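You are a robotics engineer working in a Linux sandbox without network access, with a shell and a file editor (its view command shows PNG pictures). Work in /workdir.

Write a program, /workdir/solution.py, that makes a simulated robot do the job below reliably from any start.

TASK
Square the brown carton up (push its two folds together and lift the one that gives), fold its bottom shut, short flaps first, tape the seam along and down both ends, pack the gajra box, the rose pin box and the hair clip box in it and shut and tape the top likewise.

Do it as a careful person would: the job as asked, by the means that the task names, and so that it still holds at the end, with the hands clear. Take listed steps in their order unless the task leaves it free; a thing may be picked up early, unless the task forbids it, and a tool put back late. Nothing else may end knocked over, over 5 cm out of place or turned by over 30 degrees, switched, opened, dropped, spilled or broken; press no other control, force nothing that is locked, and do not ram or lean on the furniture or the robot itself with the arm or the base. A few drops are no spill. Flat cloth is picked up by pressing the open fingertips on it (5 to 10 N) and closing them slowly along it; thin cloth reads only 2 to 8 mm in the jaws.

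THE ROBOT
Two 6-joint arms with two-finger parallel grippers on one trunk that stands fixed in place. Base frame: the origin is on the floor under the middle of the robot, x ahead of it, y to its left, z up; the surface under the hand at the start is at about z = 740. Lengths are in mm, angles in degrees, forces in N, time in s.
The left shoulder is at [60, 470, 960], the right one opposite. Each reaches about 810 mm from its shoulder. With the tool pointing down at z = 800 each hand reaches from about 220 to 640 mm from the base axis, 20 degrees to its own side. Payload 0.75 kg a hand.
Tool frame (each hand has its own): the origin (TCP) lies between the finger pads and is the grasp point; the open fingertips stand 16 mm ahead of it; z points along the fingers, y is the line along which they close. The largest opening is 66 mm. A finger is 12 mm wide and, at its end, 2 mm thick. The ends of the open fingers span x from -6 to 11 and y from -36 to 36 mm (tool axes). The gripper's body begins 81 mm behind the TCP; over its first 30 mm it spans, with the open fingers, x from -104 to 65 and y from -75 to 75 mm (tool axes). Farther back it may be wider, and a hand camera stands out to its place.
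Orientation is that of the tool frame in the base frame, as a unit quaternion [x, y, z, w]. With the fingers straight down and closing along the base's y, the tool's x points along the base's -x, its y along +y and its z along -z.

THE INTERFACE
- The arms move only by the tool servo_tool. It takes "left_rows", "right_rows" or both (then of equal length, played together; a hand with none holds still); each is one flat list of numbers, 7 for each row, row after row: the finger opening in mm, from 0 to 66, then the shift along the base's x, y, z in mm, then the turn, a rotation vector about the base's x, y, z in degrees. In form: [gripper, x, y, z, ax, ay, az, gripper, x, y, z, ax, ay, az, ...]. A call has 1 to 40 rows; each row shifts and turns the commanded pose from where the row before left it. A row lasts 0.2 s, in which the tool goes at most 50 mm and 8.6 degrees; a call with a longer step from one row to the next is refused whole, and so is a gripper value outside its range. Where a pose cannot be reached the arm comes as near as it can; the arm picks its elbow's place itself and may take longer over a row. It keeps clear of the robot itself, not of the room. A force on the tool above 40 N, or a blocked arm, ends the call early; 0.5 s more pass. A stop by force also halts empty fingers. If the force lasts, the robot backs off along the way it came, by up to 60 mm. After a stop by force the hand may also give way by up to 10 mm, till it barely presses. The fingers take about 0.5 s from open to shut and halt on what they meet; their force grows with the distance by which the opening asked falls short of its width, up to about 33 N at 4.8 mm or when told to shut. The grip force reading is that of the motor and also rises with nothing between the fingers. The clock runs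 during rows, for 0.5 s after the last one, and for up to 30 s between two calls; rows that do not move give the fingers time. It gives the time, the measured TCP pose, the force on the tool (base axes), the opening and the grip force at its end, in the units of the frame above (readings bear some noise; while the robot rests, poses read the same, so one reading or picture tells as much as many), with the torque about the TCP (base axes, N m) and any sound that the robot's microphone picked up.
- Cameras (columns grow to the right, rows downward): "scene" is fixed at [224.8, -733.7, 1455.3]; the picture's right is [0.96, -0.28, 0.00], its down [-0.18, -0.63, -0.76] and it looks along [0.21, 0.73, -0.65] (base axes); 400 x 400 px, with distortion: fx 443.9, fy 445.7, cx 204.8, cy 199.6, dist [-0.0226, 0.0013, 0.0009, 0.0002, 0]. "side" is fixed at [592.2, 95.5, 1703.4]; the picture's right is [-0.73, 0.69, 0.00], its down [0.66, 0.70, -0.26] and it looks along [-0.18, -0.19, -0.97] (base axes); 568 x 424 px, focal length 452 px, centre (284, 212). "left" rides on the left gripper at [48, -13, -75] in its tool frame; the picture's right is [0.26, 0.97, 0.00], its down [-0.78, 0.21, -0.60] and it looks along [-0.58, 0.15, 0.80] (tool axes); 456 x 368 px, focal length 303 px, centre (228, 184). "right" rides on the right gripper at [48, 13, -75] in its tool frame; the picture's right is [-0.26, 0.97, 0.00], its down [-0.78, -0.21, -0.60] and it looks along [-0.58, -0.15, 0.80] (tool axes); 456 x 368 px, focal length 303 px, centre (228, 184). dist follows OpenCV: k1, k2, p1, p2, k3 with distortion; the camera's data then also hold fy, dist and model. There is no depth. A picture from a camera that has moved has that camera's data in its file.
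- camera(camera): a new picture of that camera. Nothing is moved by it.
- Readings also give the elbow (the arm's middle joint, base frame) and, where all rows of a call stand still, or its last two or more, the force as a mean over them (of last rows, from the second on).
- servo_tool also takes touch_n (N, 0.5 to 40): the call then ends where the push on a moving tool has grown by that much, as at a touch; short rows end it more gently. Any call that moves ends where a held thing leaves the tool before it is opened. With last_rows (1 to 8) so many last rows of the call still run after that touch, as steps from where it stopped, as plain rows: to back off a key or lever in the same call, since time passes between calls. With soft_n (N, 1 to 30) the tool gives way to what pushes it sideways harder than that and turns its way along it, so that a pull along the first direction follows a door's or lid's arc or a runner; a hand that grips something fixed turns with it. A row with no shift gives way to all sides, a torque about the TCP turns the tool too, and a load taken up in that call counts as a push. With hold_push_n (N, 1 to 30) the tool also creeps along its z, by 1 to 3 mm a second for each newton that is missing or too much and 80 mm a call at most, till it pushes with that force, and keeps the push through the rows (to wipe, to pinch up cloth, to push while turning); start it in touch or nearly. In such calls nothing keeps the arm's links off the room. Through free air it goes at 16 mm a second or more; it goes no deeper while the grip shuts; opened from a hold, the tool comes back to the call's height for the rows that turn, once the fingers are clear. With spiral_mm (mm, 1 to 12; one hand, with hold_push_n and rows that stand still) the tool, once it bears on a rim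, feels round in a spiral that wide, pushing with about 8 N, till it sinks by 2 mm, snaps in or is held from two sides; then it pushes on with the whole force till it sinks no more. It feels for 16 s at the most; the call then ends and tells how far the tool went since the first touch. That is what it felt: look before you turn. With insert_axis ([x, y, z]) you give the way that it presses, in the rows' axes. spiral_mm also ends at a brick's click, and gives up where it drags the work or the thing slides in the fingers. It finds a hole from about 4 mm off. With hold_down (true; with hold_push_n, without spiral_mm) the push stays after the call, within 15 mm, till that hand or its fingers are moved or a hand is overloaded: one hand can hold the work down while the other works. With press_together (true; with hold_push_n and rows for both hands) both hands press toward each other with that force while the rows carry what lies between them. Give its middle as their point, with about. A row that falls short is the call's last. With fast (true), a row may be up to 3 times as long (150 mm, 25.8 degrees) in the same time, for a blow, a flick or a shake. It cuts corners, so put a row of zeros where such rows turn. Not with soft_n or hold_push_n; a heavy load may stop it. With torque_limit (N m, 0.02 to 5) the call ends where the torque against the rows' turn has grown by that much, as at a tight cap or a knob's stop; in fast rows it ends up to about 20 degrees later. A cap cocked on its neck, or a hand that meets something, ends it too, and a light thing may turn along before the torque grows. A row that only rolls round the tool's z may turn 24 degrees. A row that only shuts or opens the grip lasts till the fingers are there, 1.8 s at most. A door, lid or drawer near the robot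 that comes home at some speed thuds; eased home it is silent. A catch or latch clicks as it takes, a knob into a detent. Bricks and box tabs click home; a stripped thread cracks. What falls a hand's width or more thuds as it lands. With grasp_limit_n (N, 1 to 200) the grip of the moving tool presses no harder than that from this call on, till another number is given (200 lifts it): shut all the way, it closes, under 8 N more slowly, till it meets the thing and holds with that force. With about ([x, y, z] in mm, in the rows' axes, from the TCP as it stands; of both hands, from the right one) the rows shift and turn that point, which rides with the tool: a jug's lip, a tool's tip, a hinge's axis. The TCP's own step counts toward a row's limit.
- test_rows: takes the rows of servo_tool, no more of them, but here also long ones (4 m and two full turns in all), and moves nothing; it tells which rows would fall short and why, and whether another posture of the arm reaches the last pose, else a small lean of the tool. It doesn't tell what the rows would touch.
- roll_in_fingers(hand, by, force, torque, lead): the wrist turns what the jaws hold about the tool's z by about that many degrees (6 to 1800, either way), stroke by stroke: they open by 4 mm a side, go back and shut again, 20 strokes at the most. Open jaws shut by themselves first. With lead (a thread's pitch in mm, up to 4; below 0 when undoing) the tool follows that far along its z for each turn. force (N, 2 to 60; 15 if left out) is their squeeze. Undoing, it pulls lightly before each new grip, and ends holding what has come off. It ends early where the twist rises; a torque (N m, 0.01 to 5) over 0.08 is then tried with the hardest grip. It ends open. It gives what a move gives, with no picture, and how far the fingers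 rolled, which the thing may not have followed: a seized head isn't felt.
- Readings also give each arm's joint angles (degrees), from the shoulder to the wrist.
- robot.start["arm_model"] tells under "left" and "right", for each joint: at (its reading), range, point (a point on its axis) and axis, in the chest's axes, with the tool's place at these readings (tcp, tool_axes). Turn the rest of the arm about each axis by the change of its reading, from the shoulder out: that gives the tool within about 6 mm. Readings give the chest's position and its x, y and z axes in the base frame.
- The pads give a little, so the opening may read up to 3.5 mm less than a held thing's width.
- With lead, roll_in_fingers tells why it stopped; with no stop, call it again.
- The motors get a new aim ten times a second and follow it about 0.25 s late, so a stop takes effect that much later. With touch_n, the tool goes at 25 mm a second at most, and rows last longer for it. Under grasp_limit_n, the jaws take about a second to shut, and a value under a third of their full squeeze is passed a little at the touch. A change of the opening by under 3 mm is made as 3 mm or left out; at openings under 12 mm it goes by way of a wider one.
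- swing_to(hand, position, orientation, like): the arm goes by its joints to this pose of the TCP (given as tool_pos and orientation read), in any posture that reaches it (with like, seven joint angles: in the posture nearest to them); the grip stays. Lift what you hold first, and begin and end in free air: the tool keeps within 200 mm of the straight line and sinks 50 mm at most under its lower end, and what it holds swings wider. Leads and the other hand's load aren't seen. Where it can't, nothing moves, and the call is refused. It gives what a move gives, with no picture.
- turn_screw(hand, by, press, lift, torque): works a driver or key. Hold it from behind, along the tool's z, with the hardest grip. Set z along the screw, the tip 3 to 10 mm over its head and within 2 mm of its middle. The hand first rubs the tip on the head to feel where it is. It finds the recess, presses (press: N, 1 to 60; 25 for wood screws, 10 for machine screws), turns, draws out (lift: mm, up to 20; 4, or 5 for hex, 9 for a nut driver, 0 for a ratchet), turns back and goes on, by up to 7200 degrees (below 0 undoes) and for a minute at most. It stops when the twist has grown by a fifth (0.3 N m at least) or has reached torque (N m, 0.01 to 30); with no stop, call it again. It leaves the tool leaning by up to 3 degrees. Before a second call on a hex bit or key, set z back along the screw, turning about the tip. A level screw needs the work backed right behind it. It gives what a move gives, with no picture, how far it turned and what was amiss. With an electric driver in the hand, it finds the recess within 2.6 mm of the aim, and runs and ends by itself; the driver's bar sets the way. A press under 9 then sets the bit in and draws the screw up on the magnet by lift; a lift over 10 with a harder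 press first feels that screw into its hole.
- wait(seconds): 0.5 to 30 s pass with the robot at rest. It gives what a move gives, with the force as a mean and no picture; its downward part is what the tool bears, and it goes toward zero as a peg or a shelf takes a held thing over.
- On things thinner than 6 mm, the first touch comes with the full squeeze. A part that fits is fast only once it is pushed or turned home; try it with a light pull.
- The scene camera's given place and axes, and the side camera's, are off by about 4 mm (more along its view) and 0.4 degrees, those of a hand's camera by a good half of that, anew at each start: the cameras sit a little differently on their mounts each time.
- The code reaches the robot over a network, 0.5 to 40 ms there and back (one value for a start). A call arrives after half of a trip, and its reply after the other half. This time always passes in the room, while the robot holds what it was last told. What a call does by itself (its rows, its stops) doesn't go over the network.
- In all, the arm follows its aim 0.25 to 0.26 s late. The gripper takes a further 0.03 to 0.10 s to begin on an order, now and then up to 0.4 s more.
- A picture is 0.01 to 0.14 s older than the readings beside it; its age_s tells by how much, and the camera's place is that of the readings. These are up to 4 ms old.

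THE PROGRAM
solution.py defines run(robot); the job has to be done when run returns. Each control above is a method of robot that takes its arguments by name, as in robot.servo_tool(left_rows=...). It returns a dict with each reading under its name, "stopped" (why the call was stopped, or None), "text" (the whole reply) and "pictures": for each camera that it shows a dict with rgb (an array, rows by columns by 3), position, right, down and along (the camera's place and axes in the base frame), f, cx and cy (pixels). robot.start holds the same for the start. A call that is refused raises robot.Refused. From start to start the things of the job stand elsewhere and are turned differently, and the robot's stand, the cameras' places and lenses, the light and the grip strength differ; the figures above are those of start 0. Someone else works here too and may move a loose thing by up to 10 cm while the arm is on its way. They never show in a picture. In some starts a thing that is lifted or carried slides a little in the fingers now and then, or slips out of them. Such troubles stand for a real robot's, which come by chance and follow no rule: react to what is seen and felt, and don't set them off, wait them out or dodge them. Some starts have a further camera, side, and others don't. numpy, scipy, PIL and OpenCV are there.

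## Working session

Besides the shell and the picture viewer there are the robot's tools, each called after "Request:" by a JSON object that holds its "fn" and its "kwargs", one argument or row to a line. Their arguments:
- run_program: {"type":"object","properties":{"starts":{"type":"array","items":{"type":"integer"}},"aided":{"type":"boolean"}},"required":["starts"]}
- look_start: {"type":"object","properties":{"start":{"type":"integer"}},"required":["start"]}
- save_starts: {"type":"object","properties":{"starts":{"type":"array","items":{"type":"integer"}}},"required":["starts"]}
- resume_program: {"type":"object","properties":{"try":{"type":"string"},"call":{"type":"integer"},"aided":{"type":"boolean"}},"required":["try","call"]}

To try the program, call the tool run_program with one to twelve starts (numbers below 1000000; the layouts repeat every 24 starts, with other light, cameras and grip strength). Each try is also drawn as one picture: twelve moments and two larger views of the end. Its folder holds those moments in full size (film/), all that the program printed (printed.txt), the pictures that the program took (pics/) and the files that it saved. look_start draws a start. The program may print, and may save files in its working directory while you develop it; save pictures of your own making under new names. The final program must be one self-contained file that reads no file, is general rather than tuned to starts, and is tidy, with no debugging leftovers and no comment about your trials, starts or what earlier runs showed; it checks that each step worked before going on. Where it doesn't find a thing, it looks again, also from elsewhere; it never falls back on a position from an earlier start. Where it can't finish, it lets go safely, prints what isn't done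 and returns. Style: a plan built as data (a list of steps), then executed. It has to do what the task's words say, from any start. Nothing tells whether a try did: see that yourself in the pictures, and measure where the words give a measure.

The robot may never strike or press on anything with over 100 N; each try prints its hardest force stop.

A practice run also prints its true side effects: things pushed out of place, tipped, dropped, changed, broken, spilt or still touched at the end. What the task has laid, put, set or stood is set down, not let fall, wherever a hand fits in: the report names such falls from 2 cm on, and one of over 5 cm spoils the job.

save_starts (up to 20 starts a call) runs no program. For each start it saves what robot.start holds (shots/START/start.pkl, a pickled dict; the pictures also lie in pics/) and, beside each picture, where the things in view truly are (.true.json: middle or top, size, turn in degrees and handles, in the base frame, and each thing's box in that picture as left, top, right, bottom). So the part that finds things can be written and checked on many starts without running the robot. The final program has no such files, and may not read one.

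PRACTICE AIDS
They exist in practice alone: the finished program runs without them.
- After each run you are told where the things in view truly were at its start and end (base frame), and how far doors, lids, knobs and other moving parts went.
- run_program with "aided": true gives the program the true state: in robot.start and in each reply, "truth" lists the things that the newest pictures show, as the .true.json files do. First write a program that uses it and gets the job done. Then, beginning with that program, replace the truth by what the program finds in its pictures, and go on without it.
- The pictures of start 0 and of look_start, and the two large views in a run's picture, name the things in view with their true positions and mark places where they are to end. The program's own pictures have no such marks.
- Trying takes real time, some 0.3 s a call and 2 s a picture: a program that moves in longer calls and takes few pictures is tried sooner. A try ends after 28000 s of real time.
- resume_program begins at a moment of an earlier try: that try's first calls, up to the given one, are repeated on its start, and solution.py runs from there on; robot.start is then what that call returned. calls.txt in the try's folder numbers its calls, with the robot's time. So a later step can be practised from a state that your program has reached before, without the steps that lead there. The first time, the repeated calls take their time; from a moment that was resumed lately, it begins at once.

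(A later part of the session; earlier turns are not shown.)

View /workdir/runs/140_start166/film.png

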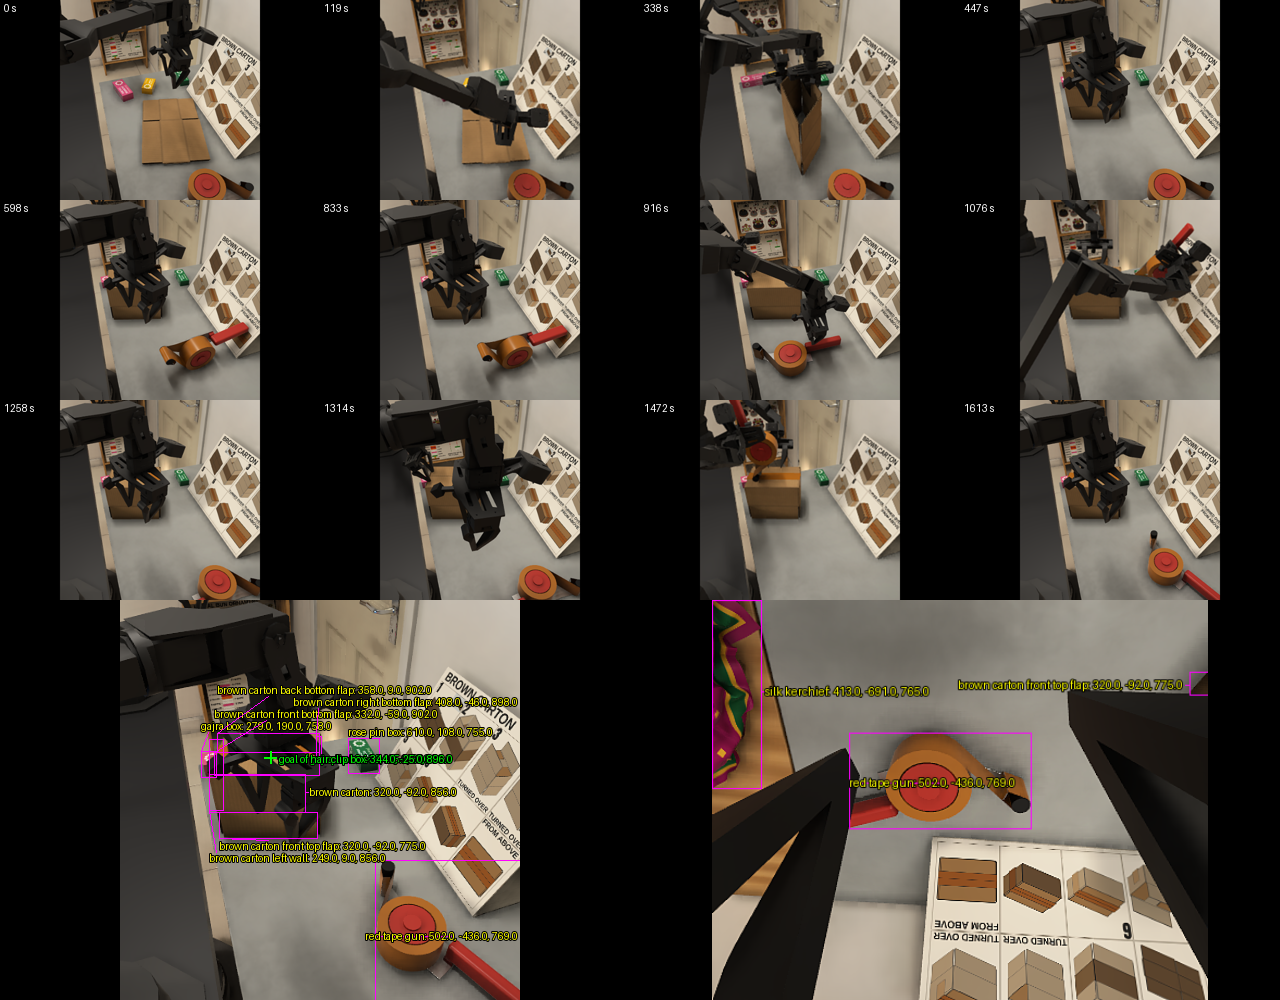

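```bash
cd /workdir && cat src/job.py
```

```text
# ---------------------------------------------------------------- the job

SEAM_YAW, FOLD_YAW = 162.0, 150.0
HAND_ROOM = 242.0  # from the carton's middle, for a level hand at its long wall
HANDLE_GRIPS = [(abs(tilt) / 12 + abs(side) / 4, roll, tilt, side)
                for roll, tilt, side in product((0, 180), (0, 25, -25, 45, -45), range(-45, 46, 15))]
CARTON_AREA, BOX_AREA = ((230, 600), (-450, 130)), ((190, 800), (-600, 330))


class Job:
    def __init__(self, robot):
        self.rig = Rig(robot)
        self.eyes = Eyes(self.rig)
        self.rests = {hand: self.eyes.out_of_view(hand) for hand in HANDS}
        self.carton = self.gun = self.leaflet = None
        self.boxes, self.packed, self.furniture = {}, [], []
        self.front = self.edge = self.gun_home = self.gun_hold = self.doubted = None
        self.held, self.taped, self.gaps, self.unsure = {}, set(), [], []
        self.attempt, self.aside, self.felt = 0, 0, False

    # ------------------------------------------------------------ moving

    def obstacles(self, *without):
        things = [*self.furniture, self.carton, self.gun, self.leaflet, *self.boxes.values()]
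        things = [thing for thing in things if thing and not any(thing is other for other in without)]
        return [block for thing in things for block in thing.blocks()]

    def other_arm(self, hand):
        other = HANDS[hand == "left"]
        return arm_blocks(other, self.rig.q[other])

    def must(self, **move):
        if not self.rig.move(**move):
            raise Trouble(self.rig.stop.split(";")[0])

    def glide(self, hand, stops, opening, push):
        """Takes a hand by its joints through these postures."""
        path = joint_path([self.rig.q[hand]] + stops)
        self.must(**{hand: [Way(*chain(hand, q)[:2], opening, push) for q in path]}, step=45, turn=8, rest=1, free=0.7)

    def go(self, hand, way, without=(), load=None):
        """Takes a hand through free air to a waypoint, round what is known to be in the way."""
        opening = self.rig.goal[hand].grip if way.grip is None else way.grip
        if self.rig.q[hand][4] < 0:
            self.rig.swing(hand, self.rig.q[hand] * vec(1, 1, 1, 0, 0, 0) + vec(0, -20, 0, 0, 40, 0))
        first, last = self.rig.q[hand], joints(hand, way.tip, way.R)
        stops = route(hand, first, last, self.obstacles(*without) + self.other_arm(hand), opening, load)
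        self.glide(hand, stops[1:], opening, way.push)

    def is_resting(self, hand):
        return np.linalg.norm(self.rig.goal[hand].tip - self.rests[hand].tip) < 20

    def rest(self, *hands):
        for hand in hands or HANDS:
            if not self.is_resting(hand):
                self.go(hand, self.rests[hand])

    def back_off(self, hand, distance, opening=None):
        self.rig.shift(hand, -self.rig.goal[hand].R[:, 2] * distance, opening, step=15)

    def pinch(self, hand, surely=True):
        self.rig.grip(hand, 0)
        if surely and not 1 < self.rig.width(hand) < 9:
            raise Trouble("the fingers did not get the card")

    def pick(self, hand, options, what, *without):
        """The easiest option. If there is none, later attempts use up the margins."""
        for slack in (0, 4, 8, 12)[:1 + self.attempt]:
            found = choose(hand, options, self.obstacles(*without) + self.other_arm(hand), slack)
            if found is not None:
                return found
        raise Trouble(f"the {hand} hand cannot get at {what}")

    def release(self, hand, opening):
        self.held.pop(hand, None)
        self.rig.move(**{hand: self.rig.goal[hand].shifted(0, opening)}, rest=3, options={"grasp_limit_n": 200})

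    def withdraw(self, hand):
        """Takes a hand away from whatever it touches, and puts back what it carries."""
        rig, load = self.rig, self.held.get(hand)
        if np.linalg.norm(rig.pose(hand)[0] - self.rests[hand].tip) < 30 and not load:
            return self.release(hand, 66)
        if load and rig.width(hand) > 12:
            rig.shift(hand, Z * np.clip(965 - rig.goal[hand].tip[2], 70, 200), step=12)
            if isinstance(load[0], Gun):
                self.put_gun()
            else:
                self.put_box(hand, *load)
        else:
            away = Z if rig.goal[hand].push[2] < -14 else -rig.goal[hand].R[:, 2]
            self.release(hand, min(rig.width(hand) + 25, 66))
            rig.move(**{hand: [rig.goal[hand].shifted(away * 80 + Z * up) for up in (0, 30)]}, step=15)
        self.rest(hand)

    def let_go(self):
        for hand in ("right", "left", "right", "left"):
            try:
                self.withdraw(hand)
            except (Trouble, self.rig.robot.Refused) as trouble:
                print(f"The {hand} hand did not get clear: {trouble}.")

    # ------------------------------------------------------------ looking

    def look_about(self):
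        """Swings the resting arms, to see with their cameras and past them."""
        views, free = [], [hand for hand in HANDS if self.is_resting(hand)]
        for turn in (-20, 20):
            for hand in free:
                self.glide(hand, [vec(25 - 10 * MIRROR[hand] + turn, -22, 105, 0, 100, 0)], 66, np.zeros(3))
                views.append(self.eyes.view(hand))
            views += self.eyes.views()
        for hand in free:
            self.rest(hand)
        return views

    def find(self, name, search, views=None):
        """What a search finds in the fixed cameras' pictures, or else from elsewhere."""
        found = search(views or self.eyes.views()) or search(self.look_about())
        if not found:
            raise Trouble(f"the {name} is not to be seen")
        return found

    def find_box(self, name, views=None):
        """Looks for a box near where it was or, at first, left of the carton; failing that, anywhere."""
        last = self.boxes.get(name)
        guesses = [Box(0, 0, yaw, name, last.size if last else BOXES[name]) for yaw in (0, 45, 90, 135)]
        near = last.at()[:2, None] + (-130, 130) if last else (BOX_AREA[0], (self.carton.y + 150, 330))
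        self.boxes[name] = self.find(name, lambda views: self.eyes.search(views, guesses, near)
                                     or self.eyes.search(views, guesses, BOX_AREA), views)
        return self.boxes[name]

    def find_gun(self, views=None):
        rolls = (0, 90, 180) if self.gun_home else (0,)
        self.gun = self.find("tape gun", lambda views: self.eyes.find_gun(views, rolls, self.carton), views)
        return self.gun

    def find_carton(self, *keys, hands=()):
        """Fits the carton near where it should be, or else anywhere on the table."""
        def search(views):
            found = self.eyes.refine(views, self.carton, POSE + keys, 12)
            if found and found.apart(self.carton) < 40:
                return found
            guesses = [replace(self.carton, x=0, y=0, yaw=self.carton.yaw + turn) for turn in (0, -35, 35)]
            return self.eyes.search(views, guesses, CARTON_AREA, POSE + keys)

        self.carton = self.find("carton", search, self.eyes.views() + [self.eyes.view(hand) for hand in hands])
        return self.carton

    def find_flaps(self):
        """Sees how far the long flaps are folded in. Unless the pictures clearly say otherwise, they are as thought."""
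        match, keys = Match(self.eyes.views(), self.carton, 110), POSE + ("left", "right")
        guesses = [replace(self.carton, left=left, right=right) for left, right in product((0, 45, 90), repeat=2)]
        other = match.climb(max((match.climb(guess, 8, 2) for guess in guesses), key=match.score), 8, keys=keys)
        same = match.climb(self.carton, 8)
        self.carton = other if match.score(other) > match.score(same) + 3000 else same
        return self.carton

    def confirm(self, thing):
        """Makes sure that nobody has moved a thing while the hands were on their way to it."""
        found_again = type(self.doubted) is type(thing) and self.doubted.apart(thing) < 6
        if not found_again and self.eyes.has_moved(thing):
            self.doubted = replace(thing)
            raise Trouble("something has been moved")

    def take_stock(self, views, earlier=()):
        """Finds all things and the table's edges. Earlier views help with what stays in its place."""
        eyes, every = self.eyes, [*views, *earlier]
        self.leaflet = eyes.find_leaflet(every)
        eyes.set_decoys(views, self.leaflet.faces())
        guesses = [Carton(0, 0, yaw) for yaw in (-120, -90, -60)]
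        self.carton = self.find("flat carton", lambda views: eyes.search(views, guesses, CARTON_AREA), views)
        self.carton.yaw = wrap(self.carton.yaw + 90, 180) - 90
        self.find_gun(views)
        leftmost = max(self.find_box(name, views).y for name in BOXES)
        things = (self.carton, self.gun, *self.boxes.values())
        self.edge = eyes.find_edge(every, 90, np.arange(leftmost + 20, 360, 2), np.arange(-760, -320, 5), things[:1])
        self.front = -eyes.find_edge(every, 180, np.arange(-350, -198, 2), np.arange(20, 760, 5) - self.edge, things, 5)
        self.furniture = [Block((self.front + 400, self.edge - 600, TABLE - 50), np.eye(3), (800, 1200, 100)),
                          Block((20, 0, 780), np.eye(3), (320, 1200, 120))]
        next_table = [quad(vec(self.front + x, self.edge - y, TABLE), X * 50, Y * 50)
                      for x, y in product(range(50, 600, 100), (860, 960, 1060))]
        eyes.set_decoys(views, self.leaflet.faces(), next_table)

    def survey(self):
        self.rest()
        self.take_stock(self.eyes.views())

    def look_round(self, hand, target):
        """Pictures of a place from four postures of an arm that differ as much as may be."""
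        options, taken, weights = [], [vec(55, 20, 70, 0, 90, 55)], vec(1, 1, 1, 1, 1.5, 0.5)
        for roll, tilt, turn in product(range(0, 360, 30), (0, 25, 50), (0, -35, 35)):
            R = leaning(rot(Z, turn) @ level(target - SHOULDER[hand]), tilt) @ rot(Z, roll)
            way, sight = viewpoint(hand, target, R, 330), R @ SIGHT[hand]
            q = joints(hand, way.tip, R)
            if way.tip[2] > 840 and sight[2] < -0.6 and abs(q[3]) < 125 and ease(hand, [way], self.obstacles()) > 18:
                options.append(q)
        for _ in options[:4]:
            taken.append(max(options, key=lambda q: min(np.linalg.norm((q - p) * weights) for p in taken)))
        views = []
        for q in sorted(taken[1:], key=lambda q: q[5]):
            self.go(hand, Way(*chain(hand, q)[:2], 66))
            self.rig.move(**{hand: self.rig.goal[hand]}, free=0.1)
            views.append(self.eyes.view(hand))
        self.rest(hand)
        return views

    def calibrate(self):
        """The hands are not quite where they read, nor the cameras where they are said to be."""
        near = sorted(self.boxes.values(), key=lambda box: box.x)[:2]
        targets = {"left": (near[0].at() + near[1].at() + self.carton.at(-120)) / 3, "right": self.carton.at(-30)}
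        close = [view for hand in HANDS for view in self.look_round(hand, targets[hand])]
        views, still = self.eyes.views(), []
        for thing in (self.carton, *self.boxes.values()):
            now = self.eyes.refine(views, thing)
            if now and now.apart(thing) < 8:
                still.append(now)
            elif thing is self.carton:
                self.eyes.first = []
                self.take_stock(views)
                raise Trouble("the carton was moved")
        self.eyes.calibrate(self.eyes.first + close + views, still)
        self.eyes.first = []
        self.take_stock(views, close)
        self.eyes.learn_background(views, self.carton)

    # ------------------------------------------------------------ where the work is done

    def squeeze_spot(self):
        x = min(max(420, self.front + 100), self.leaflet.x - 135)
        return Carton(x, min(self.gun.y + 305, self.edge - 385), -84)

    def fold_spot(self, y=-165):
        y = min(max(y, self.gun.y + 265), self.edge - 275)
        return Carton(min(max(370, self.front + 105), self.leaflet.x - 160), y, FOLD_YAW, "bottom up", 90)

    def pack_spot(self):
        return replace(self.fold_spot(), y=max(self.gun.y + 190, -235), yaw=SEAM_YAW, stance="upright")

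    def square_spot(self):
        return Carton(self.fold_spot().x + 10, min(-120, self.edge - 260), -90, "bottom up", self.carton.shear + 6)

    def seam_spot(self):
        x = min(max(376 if self.packed else 350, self.front + 108), self.leaflet.x - 172)
        return Carton(x, min(-25, self.edge - 185), SEAM_YAW - max(x - 365, 0) / 8, "bottom up", 90)

    def turn_spot(self):
        """Far enough to the right for the left hand to get down between the carton and the boxes."""
        near = [y for box in self.boxes.values() for x, y, _ in box.rim() if x < self.fold_spot().x + 50]
        return self.fold_spot(min([-110] + [y - HAND_ROOM for y in near]))

    def work_area(self):
        flat, seam, turn = self.squeeze_spot(), self.seam_spot(), replace(self.fold_spot(-185), yaw=0)
        return [self.carton.block(0, 0, TABLE, (360, 250, 50)), flat.block(0, 0, TABLE, (360, 250, 50)),
                flat.block(-235, 0, TABLE, (140, 110, 50)), seam.block(0, 0, TABLE, (250, 190, 50)),
                turn.block(-15, 0, TABLE, (120, 2 * HAND_ROOM - 10, 50))]

    # ------------------------------------------------------------ the small boxes

    def grips(self, box, depth=20):
        for turn, tilt, along, side in product((0, 180), (0, 15, 30, 42, -15), (0, -15), (0, -10, 10)):
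            turned = replace(box, yaw=box.yaw + turn)
            way = box_grip(turned, tilt, along, side, depth)
            yield (abs(tilt) / 8 + abs(along) / 4 + abs(side) / 2, [way.shifted(Z * 50, 66), way.shifted(0, 66)],
                   (turned, dict(tilt=tilt, along=along, side=side, depth=depth)))

    def pull_closer(self, box):
        """Drags a box that cannot be gripped where it lies toward the left shoulder."""
        top, others = box.at(z=TABLE + box.size[2]), self.obstacles(box)
        for hand in HANDS:
            options = []
            for heading, tilt in product(range(60, 200, 15), (30, 42)):
                moved = replace(box, x=box.x + 70 * cos(heading), y=box.y + 70 * sin(heading))
                way = Way(top, leaning(level(top - SHOULDER[hand]), tilt), 24, -Z * 6)
                ways = [way.shifted(Z * 40, 24), way, way.shifted(az(heading) * 70, 24, way.push + az(heading) * 2)]
                if self.is_free(moved, others[2:], 3):
                    options.append((abs(wrap(heading - azimuth(SHOULDER["left"] - top))) / 5, ways, ways))
            ways = choose(hand, options, others)
            if ways:
                self.go(hand, ways[0])
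                self.must(**{hand: touch_down(ways[1]) + [ways[2], ways[2].shifted(Z * 50)]}, step=8)
                return self.rest(hand)
        raise Trouble(f"neither hand gets at the {box.name}")
< truncated lines 285-885 >
... - 8) + force * lever * cos(abs(lean - 10) + 9)
            twist = np.clip(1.05 * moment / strength - 14, np.interp(self.pry(), (0.3, 2, 7), (0, 8, 17)), 23)
            twisted = Way(way.tip + offset, rot(np.cross(Z, out), twist) @ way.R, 0, way.push)
            self.must(right=twisted, step=6, turn=3, rest=1)
            miss = rig.pose("right")[0] - way.tip
            offset[:] = at_most(offset - 0.7 * (miss - out * (miss @ out)), 12)
            return miss @ out > -24 and miss[2] < 12

        self.roll((end * 136, 36, lean), (end * 136, start, lean), **pose)
        rig.heard, self.felt, height, force = "", False, start, 0
        on_wall = press(124, height, force)
        while on_wall and not rig.rips() and force < 7 and self.pry() < 2 + 1.5 * rips:
            force += max(0.5, 0.3 * (6 - force))
            on_wall = press(116, height, force)
        while on_wall and 0 < rig.rips() < rips and height > start - 44:
            height, force = height - 6, max(force + 0.15, np.interp(lean, (54, 72), (5.1, 4.5)))
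            on_wall = press(116, height, force)
        self.aside += (end > 0) * (16 - swing) * np.interp(self.pry(), (1, 3.5), (0, 1))
        self.roll((end * 136, height, lean), (end * 136, 36, lean), step=8, **pose)
        return rig.rips() if on_wall else None

    def tape_wall(self, end):
        """Tapes over an edge and down the wall. On the far one, it goes back to the edge to go on from there."""
        start = -9
        for _ in range(4):
            if not self.felt:
                self.tape_top(end * 66, end * 88, 2)
            rips = self.roll_wall(end, start, 3)
            if rips is None:
                start -= 8
            elif rips < 2:
                self.aside += -8 * end if rips else 10
            elif rips == 2:
                start += 5
            else:
                if "seam" not in self.taped:
                    self.roll_wall(end, start, 1)
                return
        raise Trouble("the tape does not stick to the wall")

    def tack_seam(self):
        """Tapes a patch over the seam, so that the left hand can go over to holding the carton from the side."""
        if self.is_taped():
            return
        rig, find = self.rig, self.eyes.sight_along(self.carton)
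        self.take_gun()
        self.gun_hold = Way(vec(-185, 33, -18), rot(Y, -8) @ DOWN @ HALF_TURN)
        ready = self.roller(-70, 60, 15)
        self.glide("right", [joints("right", ready.tip, ready.R, rig.q["right"])], 0, GUN_WEIGHT)
        self.aim_gun(find)
        self.aside, self.felt = -7.5, False
        if "patch" not in self.taped:
            self.tape_top(-10, -90, 4)
            self.taped.add("patch")
        self.roll((-145, 75, -5))
        self.must(left=rig.goal["left"].shifted(Z * 50), step=12)
        self.rest("left")
        hinge, o = self.find_carton().hinge("left")
        hold = Way(hinge + Z * CARD - o * 16, leaning(-o, 52), 50)
        self.go("left", hold.shifted(Z * 35, 50))
        self.must(left=[hold, hold.shifted(0, 50, -Z * 6), hold.shifted(0, 50, -Z * 18)], step=4, rest=2)

    def tape_seam(self):
        if self.is_taped():
            return
        self.find_carton(hands=["left"])
        ends = (-93, 101) if "seam" in self.gaps else (-86, 97)
        for part, stroke, *arguments in (("far wall", self.tape_wall, -1), ("seam", self.tape_top, *ends, 9),
                                         ("near wall", self.tape_wall, 1)):
            if part not in self.taped:
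                stroke(*arguments)
                self.taped.add(part)
        self.roll((0, 60, 15), swing=max((0, 8, 16), key=lambda swing: self.comfort([(0, 60, 15)], swing=swing)))

    def end_taping(self):
        if "right" in self.held:
            self.must(left=self.rig.goal["left"].shifted(Z * 60 + self.carton.hinge("left")[1] * 30), step=12)
            self.put_gun()
            self.rest("left")
        for tolerance in (36, 48, 70, 100):
            self.fetch_gun()
            if self.find_gun().apart(self.gun_home) < tolerance:
                return
            self.lift_gun()
            self.put_gun()
        raise Trouble("the gun does not get back to its place")

    def look_at_wall(self, side, turn):
        """Pictures of a short wall from the right hand's camera, from about so far round."""
        (hinge, out), options = self.carton.hinge(side), []
        for heading, rise, roll in product(range(-60, 61, 20), (35, 45, 55), range(0, 360, 30)):
            sight = -rot(Z, heading) @ out * cos(rise) - Z * sin(rise)
            way = viewpoint("right", hinge - Z * 20, tool(sight, az(roll)) @ tool(SIGHT["right"], Y).T, 280)
            twist = np.abs(joints("right", way.tip, way.R)[[3, 5]]).sum()
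            options.append((abs(heading - turn) / 5 + rise / 10 + twist / 30, [way, way.shifted(-Z * 15, 66)], way))
        way = choose("right", options, self.obstacles())
        if way is None:
            return []
        self.go("right", way)
        self.rig.move(right=self.rig.goal["right"], free=0.1)
        return [self.eyes.view("right")]

    def check_tape(self):
        """Looks for gaps in the tape, and once more from elsewhere if there seem to be any."""
        carton, views = self.find_carton(), self.eyes.views()

        def is_bare(place):
            normal, least = (Z, 0.2) if place[2] == carton.top() else (level(place - carton.at()), 0.09)
            stripes = [view.stripe(place, az(carton.yaw + 90)) for view in views
                       if unit(view.origin - place) @ normal > 0.25]
            return max((stripe for stripe in stripes if stripe is not None), default=1) < least

        for turn in (0, -50):
            views += self.look_at_wall("far", turn) + self.look_at_wall("near", -turn)
            gaps = [part for part, places in carton.tape().items() if any(map(is_bare, places))]
            if not gaps:
                break
        self.rest("right")
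        self.gaps += gaps
        self.taped -= {part for part in gaps if self.gaps.count(part) < 3}
        if not self.is_taped():
            raise Trouble("the tape has a gap on the " + " and the ".join(gaps))
        self.unsure += [f"the {'top' if self.packed else 'bottom'} tape on the {part}" for part in gaps]

    # ------------------------------------------------------------ turning over and packing

    def push_aside(self):
        """Pushes the shut carton to the right, where both hands get at its long walls."""
        def beside(carton, gap):
            o = carton.hinge("left")[1]
            return Way(carton.at(z=850) + o * (78 + gap), leaning(-o, 50), 66)

        spot = self.turn_spot()
        for _ in range(4):
            carton = self.find_carton()
            room = carton.at(0, WIDTH / 2 + HAND)[0] - SHOULDER["right"][0]
            if carton.stance == "upright" or carton.y < spot.y + 18 and (room > 210 or carton.y < spot.y - 35):
                return
            distance = max(carton.y - spot.y, 30)
            yaw = min(carton.yaw + distance / 4, 178 + max(345 - carton.x, 0) / 3)
            x, y, _ = carton.at() + az((carton.yaw + yaw) / 2 + 90) * distance
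            goal = replace(carton, x=x, y=y, yaw=yaw)
            self.go("left", beside(carton, 25))
            self.must(left=[beside(carton, 0), beside(goal, 0), beside(goal, 30)], step=6)
            self.carton = goal
            self.rest("left")
        raise Trouble("the carton does not slide")

    def turn_over(self):
        """Clamps the long walls between both hands and rolls the carton over."""
        carton, goal = self.carton, self.fold_spot()
        if carton.stance == "upright":
            return
        o, middle, height = carton.hinge("left")[1], carton.at(z=829), 826
        shift = (goal.at() - carton.at()) * vec(1, 0, 0)
        best = (-np.inf, None)
        for way_round, rolls, off in product((1, -1), product((1, -1), repeat=2), (32, 20)):
            paths = {}
            for hand, side, roll in zip(HANDS, (1, -1), rolls):
                def at(gap, force, z, angle, f=0):
                    tip = (middle + shift * f + o * side * (WIDTH / 2 + CARD + gap)) * vec(1, 1, 0) + Z * z
                    return Way(tip, rot(o, angle * way_round) @ tool(-o * side, Z * roll), 22, -o * side * force)
                paths[hand] = ([at(off, 0, 829, 0), at(0, 8, 829, 0), at(0, 8, 865, 0)]
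                               + [at(0, 8, 895, angle, angle / 180) for angle in range(20, 161, 20)]
                               + [at(0, 8, 865, 180, 1), at(0, 8, height, 180, 1), at(25, 0, height, 180, 1)])
            play = sum(min(margin(hand, path), 20) + min(clearance(path, self.obstacles(carton)[1:]), 15)
                       for hand, path in paths.items())
            best = max(best, (play + off / 2, paths), key=lambda option: option[0])
        paths = best[1]
        for hand in HANDS:
            self.go(hand, paths[hand][0])
        self.confirm(carton)
        self.must(**{hand: path[1] for hand, path in paths.items()}, step=4, rest=3)
        self.must(**{hand: path[2:-1] for hand, path in paths.items()}, step=8, turn=5, rest=2)
        self.carton, self.taped, self.gaps = Carton(goal.x, carton.y, carton.yaw, "upright", 90), set(), []
        self.must(**{hand: path[-1] for hand, path in paths.items()}, step=3, rest=1)
        self.rest()
        self.find_carton()

    def bend_left_flap(self, tilts, stroke, leave):
        """Strokes the left flap with the left fingertips. The stroke and the way back are given outward and upward
        from the crease, the stroke with its push."""
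        (hinge, o), options = self.carton.hinge("left"), []
        for turn, tilt in product((0, 15, 30, -15), tilts):
            R = leaning(rot(Z, turn) @ -o, tilt)
            ways = [Way(hinge + o * a + Z * b, R, 0, o * c + Z * d) for a, b, c, d in stroke]
            options.append((abs(turn) / 10 + abs(tilt - tilts[0]) / 5, ways, ways))
        ways = self.pick("left", options, "the long flap", self.carton)
        self.go("left", ways[0])
        self.must(left=ways[1:], step=5, rest=15)
        self.must(left=[Way(hinge + o * a + Z * b, ways[0].R) for a, b in leave], step=10)

    def open_flap(self):
        """Bends the left long flap outward to make room for the hand."""
        self.find_carton()
        hold = self.hold_right_flap(self.pack_spot(), -8)
        self.bend_left_flap((35, 45, 25), ((-15, 95, 0, 0), (-25, 50, 0, 0), (5, 42, 2, 0), (30, 28, 2, -2),
                                           (42, 5, 0, -4), (42, -18, 0, -4)), ((42, 27), (42, 82)))
        self.carton.left = -60
        self.rest("left")
        self.carry(self.pack_spot(), hold)
        self.rest("right")
        if self.find_carton("left").left > -35:
            raise Trouble("the long flap does not stay open")

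    def raise_flap(self):
        """Pushes the left long flap back up against the folded short ones."""
        if self.carton.left >= -35:
            return
        self.find_carton()
        hold = self.hold_right_flap(self.seam_spot(), 15)
        self.bend_left_flap((65, 55), ((110, -15, 0, 0), (52, -12, 0, 0), (50, 12, -1, 1), (35, 36, -2, 1),
                                       (5, 48, -3, 0), (-12, 48, -4, 0)), ((30, 48), (85, 55)))
        self.carton.left = -15
        self.rest("left")
        self.carry(self.seam_spot(), hold, 4)
        self.rest("right")
        if self.find_carton("left").left < -35:
            raise Trouble("the long flap does not stay up")

    def hand_over(self, name):
        """The left hand sets a box down beside the carton, where the right one can grip it."""
        self.bring_to(self.pack_spot())
        for _ in range(4):
            if name in self.boxes and self.carton.blocks()[0].distance(self.find_box(name).at(z=800)) < -20:
                self.packed.append(self.boxes.pop(name))
            if name not in self.boxes:
                return
            others = self.obstacles(self.boxes[name])
            if choose("right", self.packing_grips(self.boxes[name]), others):
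                return
            box, grip = self.take_box("left", name, self.grips)
            options = []
            for x, inside, yaw in product(np.arange(30, 200, 15), (15, 30, 45, 70), range(0, 360, 20)):
                y = SHOULDER["right"][1] + np.sqrt((597 - inside)**2 - (self.front + x - SHOULDER["right"][0])**2)
                spot = replace(box, x=self.front + x, y=y, yaw=yaw)
                if self.is_free(spot, others[2:], 12):
                    value = max(ease("right", [way.shifted(shift, 66) for shift in (X * 8, Y * 8, -Y * 12)], others)
                                for _, (_, way), _ in self.packing_grips(spot))
                    way = box_grip(spot, **grip)
                    options.append((2 * (24 - value), [way.shifted(Z * 50, 66), way.shifted(0, 66)], spot))
            self.put_box("left", choose("left", options, others) or box, grip)
            self.rest("left")
        raise Trouble(f"the {name} does not get to the right hand")

    def pack(self, name, along):
        """Puts a box in crosswise, that far from the carton's middle. At the carton's ends the hand has to tilt."""
        if name not in self.boxes:
            return
        carton = self.find_carton()
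        box, grip = self.take_box("right", name, self.packing_grips)
        t, o, end = az(carton.yaw), carton.hinge("left")[1], round(3 * along / LENGTH)
        upright = box_grip(replace(box, x=carton.x, y=carton.y, yaw=azimuth(o), foot=TABLE + 2 * CARD), **grip)
        seat = Way(upright.tip + t * along + Z * (10 * abs(end) + 3) + o * ((WIDTH - box.size[0]) / 4 - 9),
                   rot(np.cross(Z, t), -25 * end) @ upright.R)
        up = seat.R[:, 2] / seat.R[2, 2]
        ways = [seat.shifted(up * height + o * across)
                for height, across in ((185, 24), (145, 24), (105, 0), (50, 0), (30, 0), (15, 0), (0, 0))]
        self.go("right", ways[0], [self.boxes[name]], in_hand(box, box_grip(box, **grip)))
        self.confirm(carton)
        for part in (ways[1:4], ways[4:5], ways[5:6]):
            self.must(right=part, step=7, rest=1)
            if self.rig.lag("right")[2] > 4 and self.rig.force("right")[2] > 7:
                raise Trouble(f"the {name} does not go down into the carton")
        self.must(right=ways[6], step=6, rest=1)
        if abs(self.rig.width("right") - box.size[1]) > 7:
            raise Trouble(f"the {name} has slipped out")
        self.release("right", min(box.size[1] + 12, 66))
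        self.packed.append(self.boxes.pop(name))
        self.must(right=[way.shifted(0) for way in ways[3::-1]], step=12)
        self.rest("right")

    def packing_grips(self, box):
        for turn in (0, 180):
            turned, grip = replace(box, yaw=box.yaw + turn), dict(tilt=0, along=12, side=0, depth=15)
            way = box_grip(turned, **grip)
            yield 0, [way.shifted(Z * 50, 66), way.shifted(0, 66)], (turned, grip)
```

```bash
cd /workdir && cat src/main.py && grep -n "    def " src/job.py | sed -n 30,110p
```

```text
# ---------------------------------------------------------------- the plan

# Each stage is a list of steps. After trouble its stage begins again; steps that are done already do nothing.
SEALING = [(Job.fetch_gun,), (Job.fold_short_flap, "near"), (Job.fold_short_flap, "far"), (Job.raise_flap,),
           (Job.shut_long_flaps,), (Job.tack_seam,), (Job.tape_seam,), (Job.end_taping,), (Job.check_tape,)]
PLAN = [
    ("find the things", [(Job.survey,), (Job.calibrate,)]),
    ("square the carton up", [(Job.find_stance,), (Job.clear_table,), (Job.slide_flat,), (Job.squeeze_open,),
                              (Job.stand_up,), (Job.bend_square,)]),
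    ("shut and tape the bottom", SEALING),
    ("turn the carton over", [(Job.push_aside,), (Job.turn_over,)]),
    ("make room for the hand", [(Job.open_flap,)]),
    ("pack the gajra box", [(Job.hand_over, "gajra box"), (Job.pack, "gajra box", -57)]),
    ("pack the rose pin box", [(Job.hand_over, "rose pin box"), (Job.pack, "rose pin box", 59)]),
    ("pack the hair clip box", [(Job.hand_over, "hair clip box"), (Job.pack, "hair clip box", 2)]),
    ("shut and tape the top", SEALING),
]
ATTEMPTS = 12


def execute(job, name, steps):
    """Returns whether the stage got done."""
    for attempt in range(ATTEMPTS):
        job.attempt = attempt
        try:
            for action, *arguments in steps:
                action(job, *arguments)
            return True
        except Exception as trouble:  # whatever went wrong, the hands have to let go
            print(f"Trying to {name}: {trouble}.")
            job.let_go()
    return False


def run(robot):
    job = Job(robot)
    for done, (name, steps) in enumerate(PLAN):
        if not execute(job, name, steps):
            print("Not done: " + "; ".join(name for name, _ in PLAN[done:]) + ".")
            return
    print("Perhaps not done: " + "; ".join(job.unsure) + "." if job.unsure else "The carton is packed and taped shut.")
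241:    def square_spot(self):
244:    def seam_spot(self):
248:    def turn_spot(self):
253:    def work_area(self):
261:    def grips(self, box, depth=20):
268:    def pull_closer(self, box):
286:    def take_box(self, hand, name, choices):
313:    def put_box(self, hand, box, grip):
321:    def is_free(self, box, blocks, gap):
326:    def parking(self, box, grip):
337:    def clear_table(self):
359:    def find_stance(self):
370:    def slide_flat(self):
394:    def squeeze_open(self):
406:        def stop(angle, force, roll, pitch):
410:        def lifter(angle, force, height=0):
414:        def squeeze(*arc, rest=1):
421:        def gives_way(crease):
457:    def stand_up(self):
485:    def bend_square(self):
523:    def carry(self, goal, held, lift=14):
536:    def hold_right_flap(self, goal, height):
551:    def bring_to(self, goal):
562:    def fold_short_flap(self, side):
572:        def at(R, angle, radius, tilt, gap, opening=None):
577:        def bending(radius):
602:    def shut_long_flaps(self):
615:        def side(angle, opening=0, back=0, force=3):
621:        def pusher(angle, force=0, off=0):
626:        def straddle(height, across, force):
629:        def bend_both():
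676:    def is_taped(self):
679:    def free_spot(self):
683:    def handle_gun(self, gun, options):
685:        def approach(way):
688:        def rated(cost, way, first, second):
709:    def hoists(self, gun):
711:        def raised(gun, angle, up, *grip):
722:    def drags(self, gun):
734:    def fetch_gun(self):
744:    def lift_gun(self):
757:    def carry_gun(self, tip, R):
761:    def turning(self):
769:    def take_gun(self):
782:    def put_gun(self):
794:    def roller(self, along, height, lean, aside=0, skew=0, swing=0, push=0):
802:    def comfort(self, places, **pose):
809:    def aim_gun(self, find):
822:    def roll(self, *places, step=12, **pose):
826:    def pry(self):
830:    def roll_top(self, first, last, aside):
856:    def tape_top(self, first, last, rips):
864:    def wall_pose(self, end):
866:        def rating(lean, swing):
873:    def roll_wall(self, end, start, rips):
882:        def press(along, height, force):
906:    def tape_wall(self, end):
925:    def tack_seam(self):
947:    def tape_seam(self):
959:    def end_taping(self):
972:    def look_at_wall(self, side, turn):
987:    def check_tape(self):
991:        def is_bare(place):
1011:    def push_aside(self):
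1013:        def beside(carton, gap):
1033:    def turn_over(self):
1044:                def at(gap, force, z, angle, f=0):
1064:    def bend_left_flap(self, tilts, stroke, leave):
1077:    def open_flap(self):
1090:    def raise_flap(self):
1105:    def hand_over(self, name):
1130:    def pack(self, name, along):
1157:    def packing_grips(self, box):
```

```bash
cd /workdir && sed -n 600,885p src/job.py
```

```text
        setattr(self.carton, side, 70)

    def shut_long_flaps(self):
        """The right hand holds the short flaps down while the left one bends its long flap over them. Then the right
        hand pushes the other one shut, and the left one ends up holding both."""
        if self.is_taped():
            return
        fresh = self.carton.right < 25 or (self.find_flaps().right < 25 and not self.taped)
        if fresh:
            self.bring_to(self.seam_spot())
        rig, carton = self.rig, self.carton
        hinge, o = carton.hinge("left")
        t, middle = az(carton.yaw), carton.at(z=hinge[2])
        R = tool(-Z * cos(60) - t * sin(60), o)

        def side(angle, opening=0, back=0, force=3):
            bent, share = rot(np.cross(o, Z), angle), np.clip(angle / 30, 0, 1)
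            tip = hinge + bent @ (t * 55 + Z * 32 + o * CARD / 2 - R[:, 2] * back) - Z * 3 * share
            push = -Z * force * share - o * max(force - 3, 0)
            return Way(tip, rot(np.cross(o, Z), max(angle, -12)) @ R, opening, push)

        def pusher(angle, force=0, off=0):
            normal = -o * cos(angle) + Z * sin(angle)
            tip = middle - o * WIDTH / 2 - t * 3 + (Z * cos(angle) + o * sin(angle)) * 50 + normal * (7 + off)
            return Way(tip, leaning(o, 35) @ HALF_TURN, 66, -normal * force)

        def straddle(height, across, force):
            return Way(middle + t * 78 + Z * (4 + height) + o * across, leaning(-t, 28), 66, -Z * force)

        def bend_both():
            presser = Way(middle - o * 10 - Z * 20, leaning(o, 15) @ HALF_TURN, 66)
            above = presser.shifted(-presser.R[:, 2] * 105, 66)
            self.go("right", above)
            self.go("left", side(carton.left, 44, 68).shifted(Z * 35, 44))
            self.confirm(carton)
            self.must(left=side(carton.left, 44, 68), step=10)
            self.must(right=presser, left=side(carton.left, 44), step=10, rest=1)
            if abs(carton.left) > 15:
                self.must(left=[side(angle, 24) for angle in np.linspace(carton.left, 0, 5)], step=5, turn=4)
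            self.pinch("left")
            carton.left = 15
            self.must(left=[side(angle) for angle in (0, 10, 20, 30, 40, 52)], step=5, turn=4, rest=1)
            if rig.width("left") > 18:
                carton.near = carton.far = 35
                raise Trouble("the long flap has jammed on a short one")
            self.must(right=[above, pusher(0, 0, 30).shifted(Z * 50), pusher(0, 0, 25)], step=15)
            self.must(right=[pusher(0), pusher(0, 6), pusher(20, 8), pusher(35, 9)],
                      left=[side(52), side(52, force=7), side(52, force=8)], step=6)
            carton.right = 45
            self.must(right=[pusher(45, 9), pusher(60, 10), pusher(78, 11), pusher(93, 12)],
                      left=[side(38, force=force) for force in (8, 7, 5, 3)], step=6, turn=4, rest=2)
            self.must(left=[side(46), side(54)], step=5, turn=4, rest=8)
            rig.move(left=side(50, 22, force=0), rest=2)
            self.must(left=[side(48, 22, 70, 0).shifted(Z * up) for up in (6, 56)], step=14)

        if fresh:
            bend_both()
        else:
            self.go("right", pusher(93, 0, 75).shifted(-o * 12, 66))
            self.must(right=[pusher(93, 0, 30).shifted(-o * 12), pusher(93, 12)], step=6, rest=2)
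            self.go("left", straddle(90, 50, 0))
        self.must(left=[straddle(90, 50, 0), straddle(58, 50, 0)], step=14)
        self.must(left=[straddle(54, 26, 2), straddle(43, 14, 4), straddle(32, 3, 6), straddle(17, -3, 9),
                        straddle(0, -2, 13), straddle(0, 0, 15)], step=6, rest=2)
        self.must(right=[pusher(93, 0, 40).shifted(-o * 20), pusher(93, 0, 90).shifted(-o * 130)], step=15)
        self.carton = replace(carton, near=90, far=90, left=90, right=90)
        self.rest("right")
        seen = self.find_flaps()
        if min(seen.left, seen.right) < 50:
            self.carton.right = 45
            raise Trouble("a long flap is still open")
        self.carton = replace(seen, left=90, right=90)
        self.find_carton()

    # ------------------------------------------------------------ the tape

    def is_taped(self):
        return self.taped >= set(self.carton.tape())

    def free_spot(self):
        """The middle of the table's bare part."""
        return vec(self.front + 185, min(self.edge - 525, -305), TABLE)

    def handle_gun(self, gun, options):
        """Grips the fallen gun and moves it, by the easiest of (cost, grip, first part, second part) options."""
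        def approach(way):
            return way.shifted(-way.R[:, 2] * 70, way.grip)

        def rated(cost, way, first, second):
            ways = [approach(way), way, *first]
            cost -= 4 * min(clearance(ways, [plate, *self.leaflet.blocks()]) - 10, 0)
            cost -= 4 * min(clearance(ways[:2], gun.blocks()[1:]) - 10, 0)
            cost -= min(margin("right", [approach(second[-1])]), 0) / 2
            return cost, ways, (way, first, second)

        plate = self.furniture[1]
        options = [rated(*option) for option in options]
        way, first, second = self.pick("right", options, "the fallen gun", gun, plate, self.leaflet)
        self.go("right", approach(way))
        self.must(right=way, step=6, rest=1)
        self.rig.move(right=way.shifted(0, 0), rest=7, options={"grasp_limit_n": 20})
        if self.rig.width("right") > 14:
            self.must(right=first, step=12, turn=4)
            self.glide("right", [joints("right", second[0].tip, second[0].R)], 0, GUN_WEIGHT)
            self.must(right=second, step=10, turn=4, rest=2)
        self.release("right", 60)
        self.back_off("right", 80)
        self.rest("right")

    def hoists(self, gun):
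        """Ways to lift the gun by its handle's end, so that it hangs in the fingers, and to lay it in its place."""
        def raised(gun, angle, up, *grip):
            pad = gun.at(141 - 266 * cos(angle), -18 * cos(gun.roll), TABLE + 29 + up + 266 * sin(angle))
            return handle_grip(pad, gun.yaw, *grip)

        for cost, roll, tilt, side in HANDLE_GRIPS:
            lift = [with_gun(raised(gun, angle, up, roll, max(tilt * share, angle / 2 - 45), side * share))
                    for angle, share, up in ((25, 1, 0), (55, 0.7, 0), (85, 0.4, 0), (85, 0.4, 45))]
            lay = [with_gun(raised(self.gun_home, angle, up, roll + gun.roll, angle / 2.5))
                   for angle, up in ((85, 50), (82, 6), (68, 4), (50, 0), (25, 0), (0, 4))]
            yield cost + 3 * (roll != gun.roll), raised(gun, 0, 0, roll, tilt, side), lift, lay

    def drags(self, gun):
        """Ways to drag the gun round the carton to the bare part of the table, and to tip it over there if it stands
        on its tape."""
        shift, places = self.free_spot() - Y * 40 - gun.at(-20), ((-95, 60), (-76, 60), (-120, 60), (-66, 38))
        shares = (0, (0.2, 1, 0) if shift[1] < 0 else 0.5, 1)
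        for (along, opening), (cost, roll, tilt, side) in product(places, HANDLE_GRIPS):
            pad = gun.point(along, -18, 0)
            way = handle_grip(pad, gun.yaw, roll, tilt, side).shifted(0, opening)
            last = handle_grip(pad + shift + Z * 4, gun.yaw, roll, tilt, side + 55 * (gun.roll == 90))
            path = [with_gun(way.shifted(shift * share + Z * 12)) for share in shares] + [with_gun(last)]
            yield 100 - opening + cost + max(self.edge - 750 - pad[1], 0) / 3, way, path, path[-1:]

    def fetch_gun(self):
        """Sets the gun right where a fall has left it wrong side up, out of easy reach or at the table's end."""
        for _ in range(5 if self.gun_home else 0):
            gun = self.find_gun()
            ways = [gun_grip(gun), gun_grip(gun).shifted(Z * 40)]
            handy = gun.at(-125)[1] > self.edge - 775 and ease("right", ways, self.obstacles(gun)[1:])
            if handy and not gun.roll:
                return
            self.handle_gun(gun, [*self.drags(gun), *(self.hoists(gun) if handy and gun.roll == 180 else ())])

    def lift_gun(self):
        """Grips the handle from above, the hand's small camera toward the nose, and lifts the gun."""
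        was, gun = self.gun, self.find_gun()
        way, self.gun_home = gun_grip(gun), self.gun_home or (was if was.apart(gun) < 45 else gun)
        self.go("right", way.shifted(Z * 70, 55))
        self.confirm(gun)
        self.must(right=touch_down(way), step=10)
        self.rig.grip("right", 0, 5)
        if not 14 < self.rig.width("right") < 28 or gun.roll:
            raise Trouble("the fingers did not get the gun's handle")
        self.held["right"] = (gun,)
        self.must(right=with_gun(way.shifted(Z * 160)), step=12)

    def carry_gun(self, tip, R):
        gun = self.held["right"][0]
        self.go("right", Way(tip, R, 0, GUN_WEIGHT), [self.gun], in_hand(gun, gun_grip(gun)))

    def turning(self):
        """Postures, low over the bare part of the table, in which the right arm turns the gun nose down. The straight
        wrist lies between the middle two."""
        spot = (self.free_spot() - SHOULDER["right"])[:2]
        waist, out = azimuth(spot), (np.linalg.norm(spot) - 495) / 5.2
        return [vec(waist, out + 13, 96 - out, 0, 45, 0), vec(waist, out, 113 - out, 0, 21, 0),
                vec(waist, out, 113 - out, 0, -21, 0), vec(waist - 12, out + 6, 120 - out, -42, -66, 28)]

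    def take_gun(self):
        """Lifts the gun, turns it nose down and eases the grip for a moment, so that it hangs straight."""
        turning = self.turning()
        self.lift_gun()
        self.carry_gun(*chain("right", turning[0])[:2])
        self.glide("right", turning[1:2], 0, GUN_WEIGHT)
        self.rig.swing("right", turning[2], GUN_WEIGHT)
        self.glide("right", turning[3:], 0, GUN_WEIGHT)
        for squeeze in (12, 200):
            self.must(right=self.rig.goal["right"], rest=5, options={"grasp_limit_n": squeeze})
        if self.rig.width("right") < 18.3:
            raise Trouble("the gun has slipped in the fingers")

    def put_gun(self):
        way, turning = gun_grip(self.gun_home), self.turning()
        if self.rig.q["right"][4] < 0:
            self.glide("right", turning[:1:-1], 0, GUN_WEIGHT)
            self.rig.swing("right", turning[1], GUN_WEIGHT)
            self.glide("right", turning[:1], 0, GUN_WEIGHT)
        self.carry_gun(way.tip + Z * 160, way.R)
        self.must(right=[way.shifted(Z * 25, 0, GUN_WEIGHT), way.shifted(0, 0)], step=8, rest=2)
        self.release("right", 55)
        self.back_off("right", 80)
        self.rest("right")

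    def roller(self, along, height, lean, aside=0, skew=0, swing=0, push=0):
        """The waypoint that puts the gun's roller over the seam, along and above its middle. Skew turns the gun about
        the vertical, and swing turns its nose to the left about the seam."""
        carton, t = self.carton, az(self.carton.yaw)
        G = rot(t, -swing) @ rot(Z, skew) @ gun_axes(t, lean)
        place = carton.at(along, aside, carton.top() + height)
        return Way(place + G @ self.gun_hold.tip, G @ self.gun_hold.R, 0, GUN_WEIGHT + push)

    def comfort(self, places, **pose):
        """Up to 10 where the roller passes these places with the arm off its limits and the gun off the things."""
        ways, gun = [self.roller(*place, **pose) for place in places], self.held["right"][0]
        room = clearance(ways, self.furniture + self.leaflet.blocks(), load=in_hand(gun, gun_grip(gun)))
        play = margin("right", [self.rig.goal["right"].toward(ways[0], 0.3), *ways], self.rig.q["right"])
        return min(play, room - 4, 10)

    def aim_gun(self, find):
        """The gun pivots in the fingers, so where its roller is has to be seen."""
        for height in (45, 34, 42, 30, 38):
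            self.must(right=self.roller(-70, height, 15), step=12, turn=4, rest=1, free=0.7)
            expected = Nose(*self.carton.at(-70)[:2], self.carton.yaw, self.carton.top() + height, 15)
            nose = find(expected)
            if nose and abs(nose.swing - nose.aside / 3.3) < 9 and abs(nose.z - expected.z) < 22:
                G, (tip, R) = replace(nose, swing=nose.aside / 3.3).axes(), self.rig.pose("right")
                self.gun_hold = Way(G.T @ (tip - nose.at(0, nose.aside, nose.z)), G.T @ R, self.rig.width("right"))
                if height < 45 and max(abs(nose.aside), abs(nose.z - expected.z)) < 8:
                    return
        raise Trouble("the gun's roller is not to be seen over the seam")

    def roll(self, *places, step=12, **pose):
        """Takes the roller through places given as along, height and lean."""
        self.must(right=[self.roller(*place, **pose) for place in places], step=step, turn=4, rest=1)

    def pry(self):
        """How far the gun has pried the fingers open."""
        return self.rig.width("right") - self.gun_hold.grip

    def roll_top(self, first, last, aside):
        """Presses the roller on the seam and draws it along. The touch also tells how far the gun has slid in the
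        fingers. Returns how often the tape unrolled."""
        rig, way = self.rig, np.sign(last - first)
        lean, height, touches = 12 + 11 * way, ROLLER, []
        places = [(first, 36, 12), (first, 12, lean), (last, 12, lean), (last, 36, lean)]
        pose = max((dict(aside=aside, skew=skew, swing=swing) for skew in (0, 6, 12) for swing in (0, 4, 8, 12)),
                   key=lambda pose: min(self.comfort(places, **pose), 5) - pose["skew"] / 12 - pose["swing"] / 3)
        self.roll((first, 36, 12), **pose)
        rig.heard = ""
        for along in (first, first, *np.linspace(first, last, 1 + abs(last - first) // 20)):
            moving = along != first
            push = az(self.carton.yaw) * 2 * way * moving - Z * 7.5
            self.roll((along, height, lean if moving else 12), step=6, push=push, **pose)
            touches.append(height + rig.lag("right")[2])
            height += 0.7 * np.clip(rig.lag("right")[2], -10, 10)
            if not -1.9 < self.pry() < 4.5 or height < -7:
                self.roll((first, height, lean), (first, 36, lean), **pose)
                raise Trouble("the gun has slipped or caught on the carton")
            if moving and not rig.rips():
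                break
        self.roll((along, 36, lean), **pose)
        self.gun_hold.tip[0] -= np.median(touches[2:]) - ROLLER
        self.felt = True
        return rig.rips()

    def tape_top(self, first, last, rips):
        """Strokes along the seam, more to one side or the other until the tape unrolls so often."""
        for aside in self.aside + vec(0, 13, -13, 26, -26):
            if self.roll_top(first, last, aside) >= rips:
                self.aside = aside
                return
        raise Trouble("the tape does not stick to the seam")

    def wall_pose(self, end):
        """The gun's lean and swing at a short wall: as square to the wall as the arm allows."""
        def rating(lean, swing):
            places = [(end * 136, 36, lean), (end * 136, -48, lean), (end * 110, -48, lean)]
            return self.comfort(places, swing=swing) + abs(lean) / 6 - abs(swing) / 8

        poses = product((54, 60, 66, 72), (0, -6, 6, -12, 12)) if end > 0 else product((-12, -20, -28, -36), (9,))
        return max(poses, key=lambda pose: rating(*pose))

    def roll_wall(self, end, start, rips):
        """Presses the roller on a short wall, just below its edge, and draws it down until the tape has unrolled so
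        often. The gun gives way by prying the fingers open, which a twist and a rise of the hand make up for, and
        then strays to the left. Returns how often the tape unrolled, or None if the roller climbed the edge."""
        rig, out, offset = self.rig, az(self.carton.yaw) * end, np.zeros(3)
        lever, strength = np.linalg.norm(self.gun_hold.tip[:2]), rig.squeeze("right")
        lean, swing = self.wall_pose(end)
        pose = dict(aside=self.aside + (-4 if end > 0 else np.interp(strength, (24, 30), (10, 0))), swing=swing)

        def press(along, height, force):
            """Returns whether the roller is still on the wall."""
            way = self.roller(end * along, height + 1.4 * min(force, 5), lean, push=-out * force, **pose)
            moment = GUN_WEIGHT[2] * (lever - 110) * sin(lean - 8) + force * lever * cos(abs(lean - 10) + 9)
```

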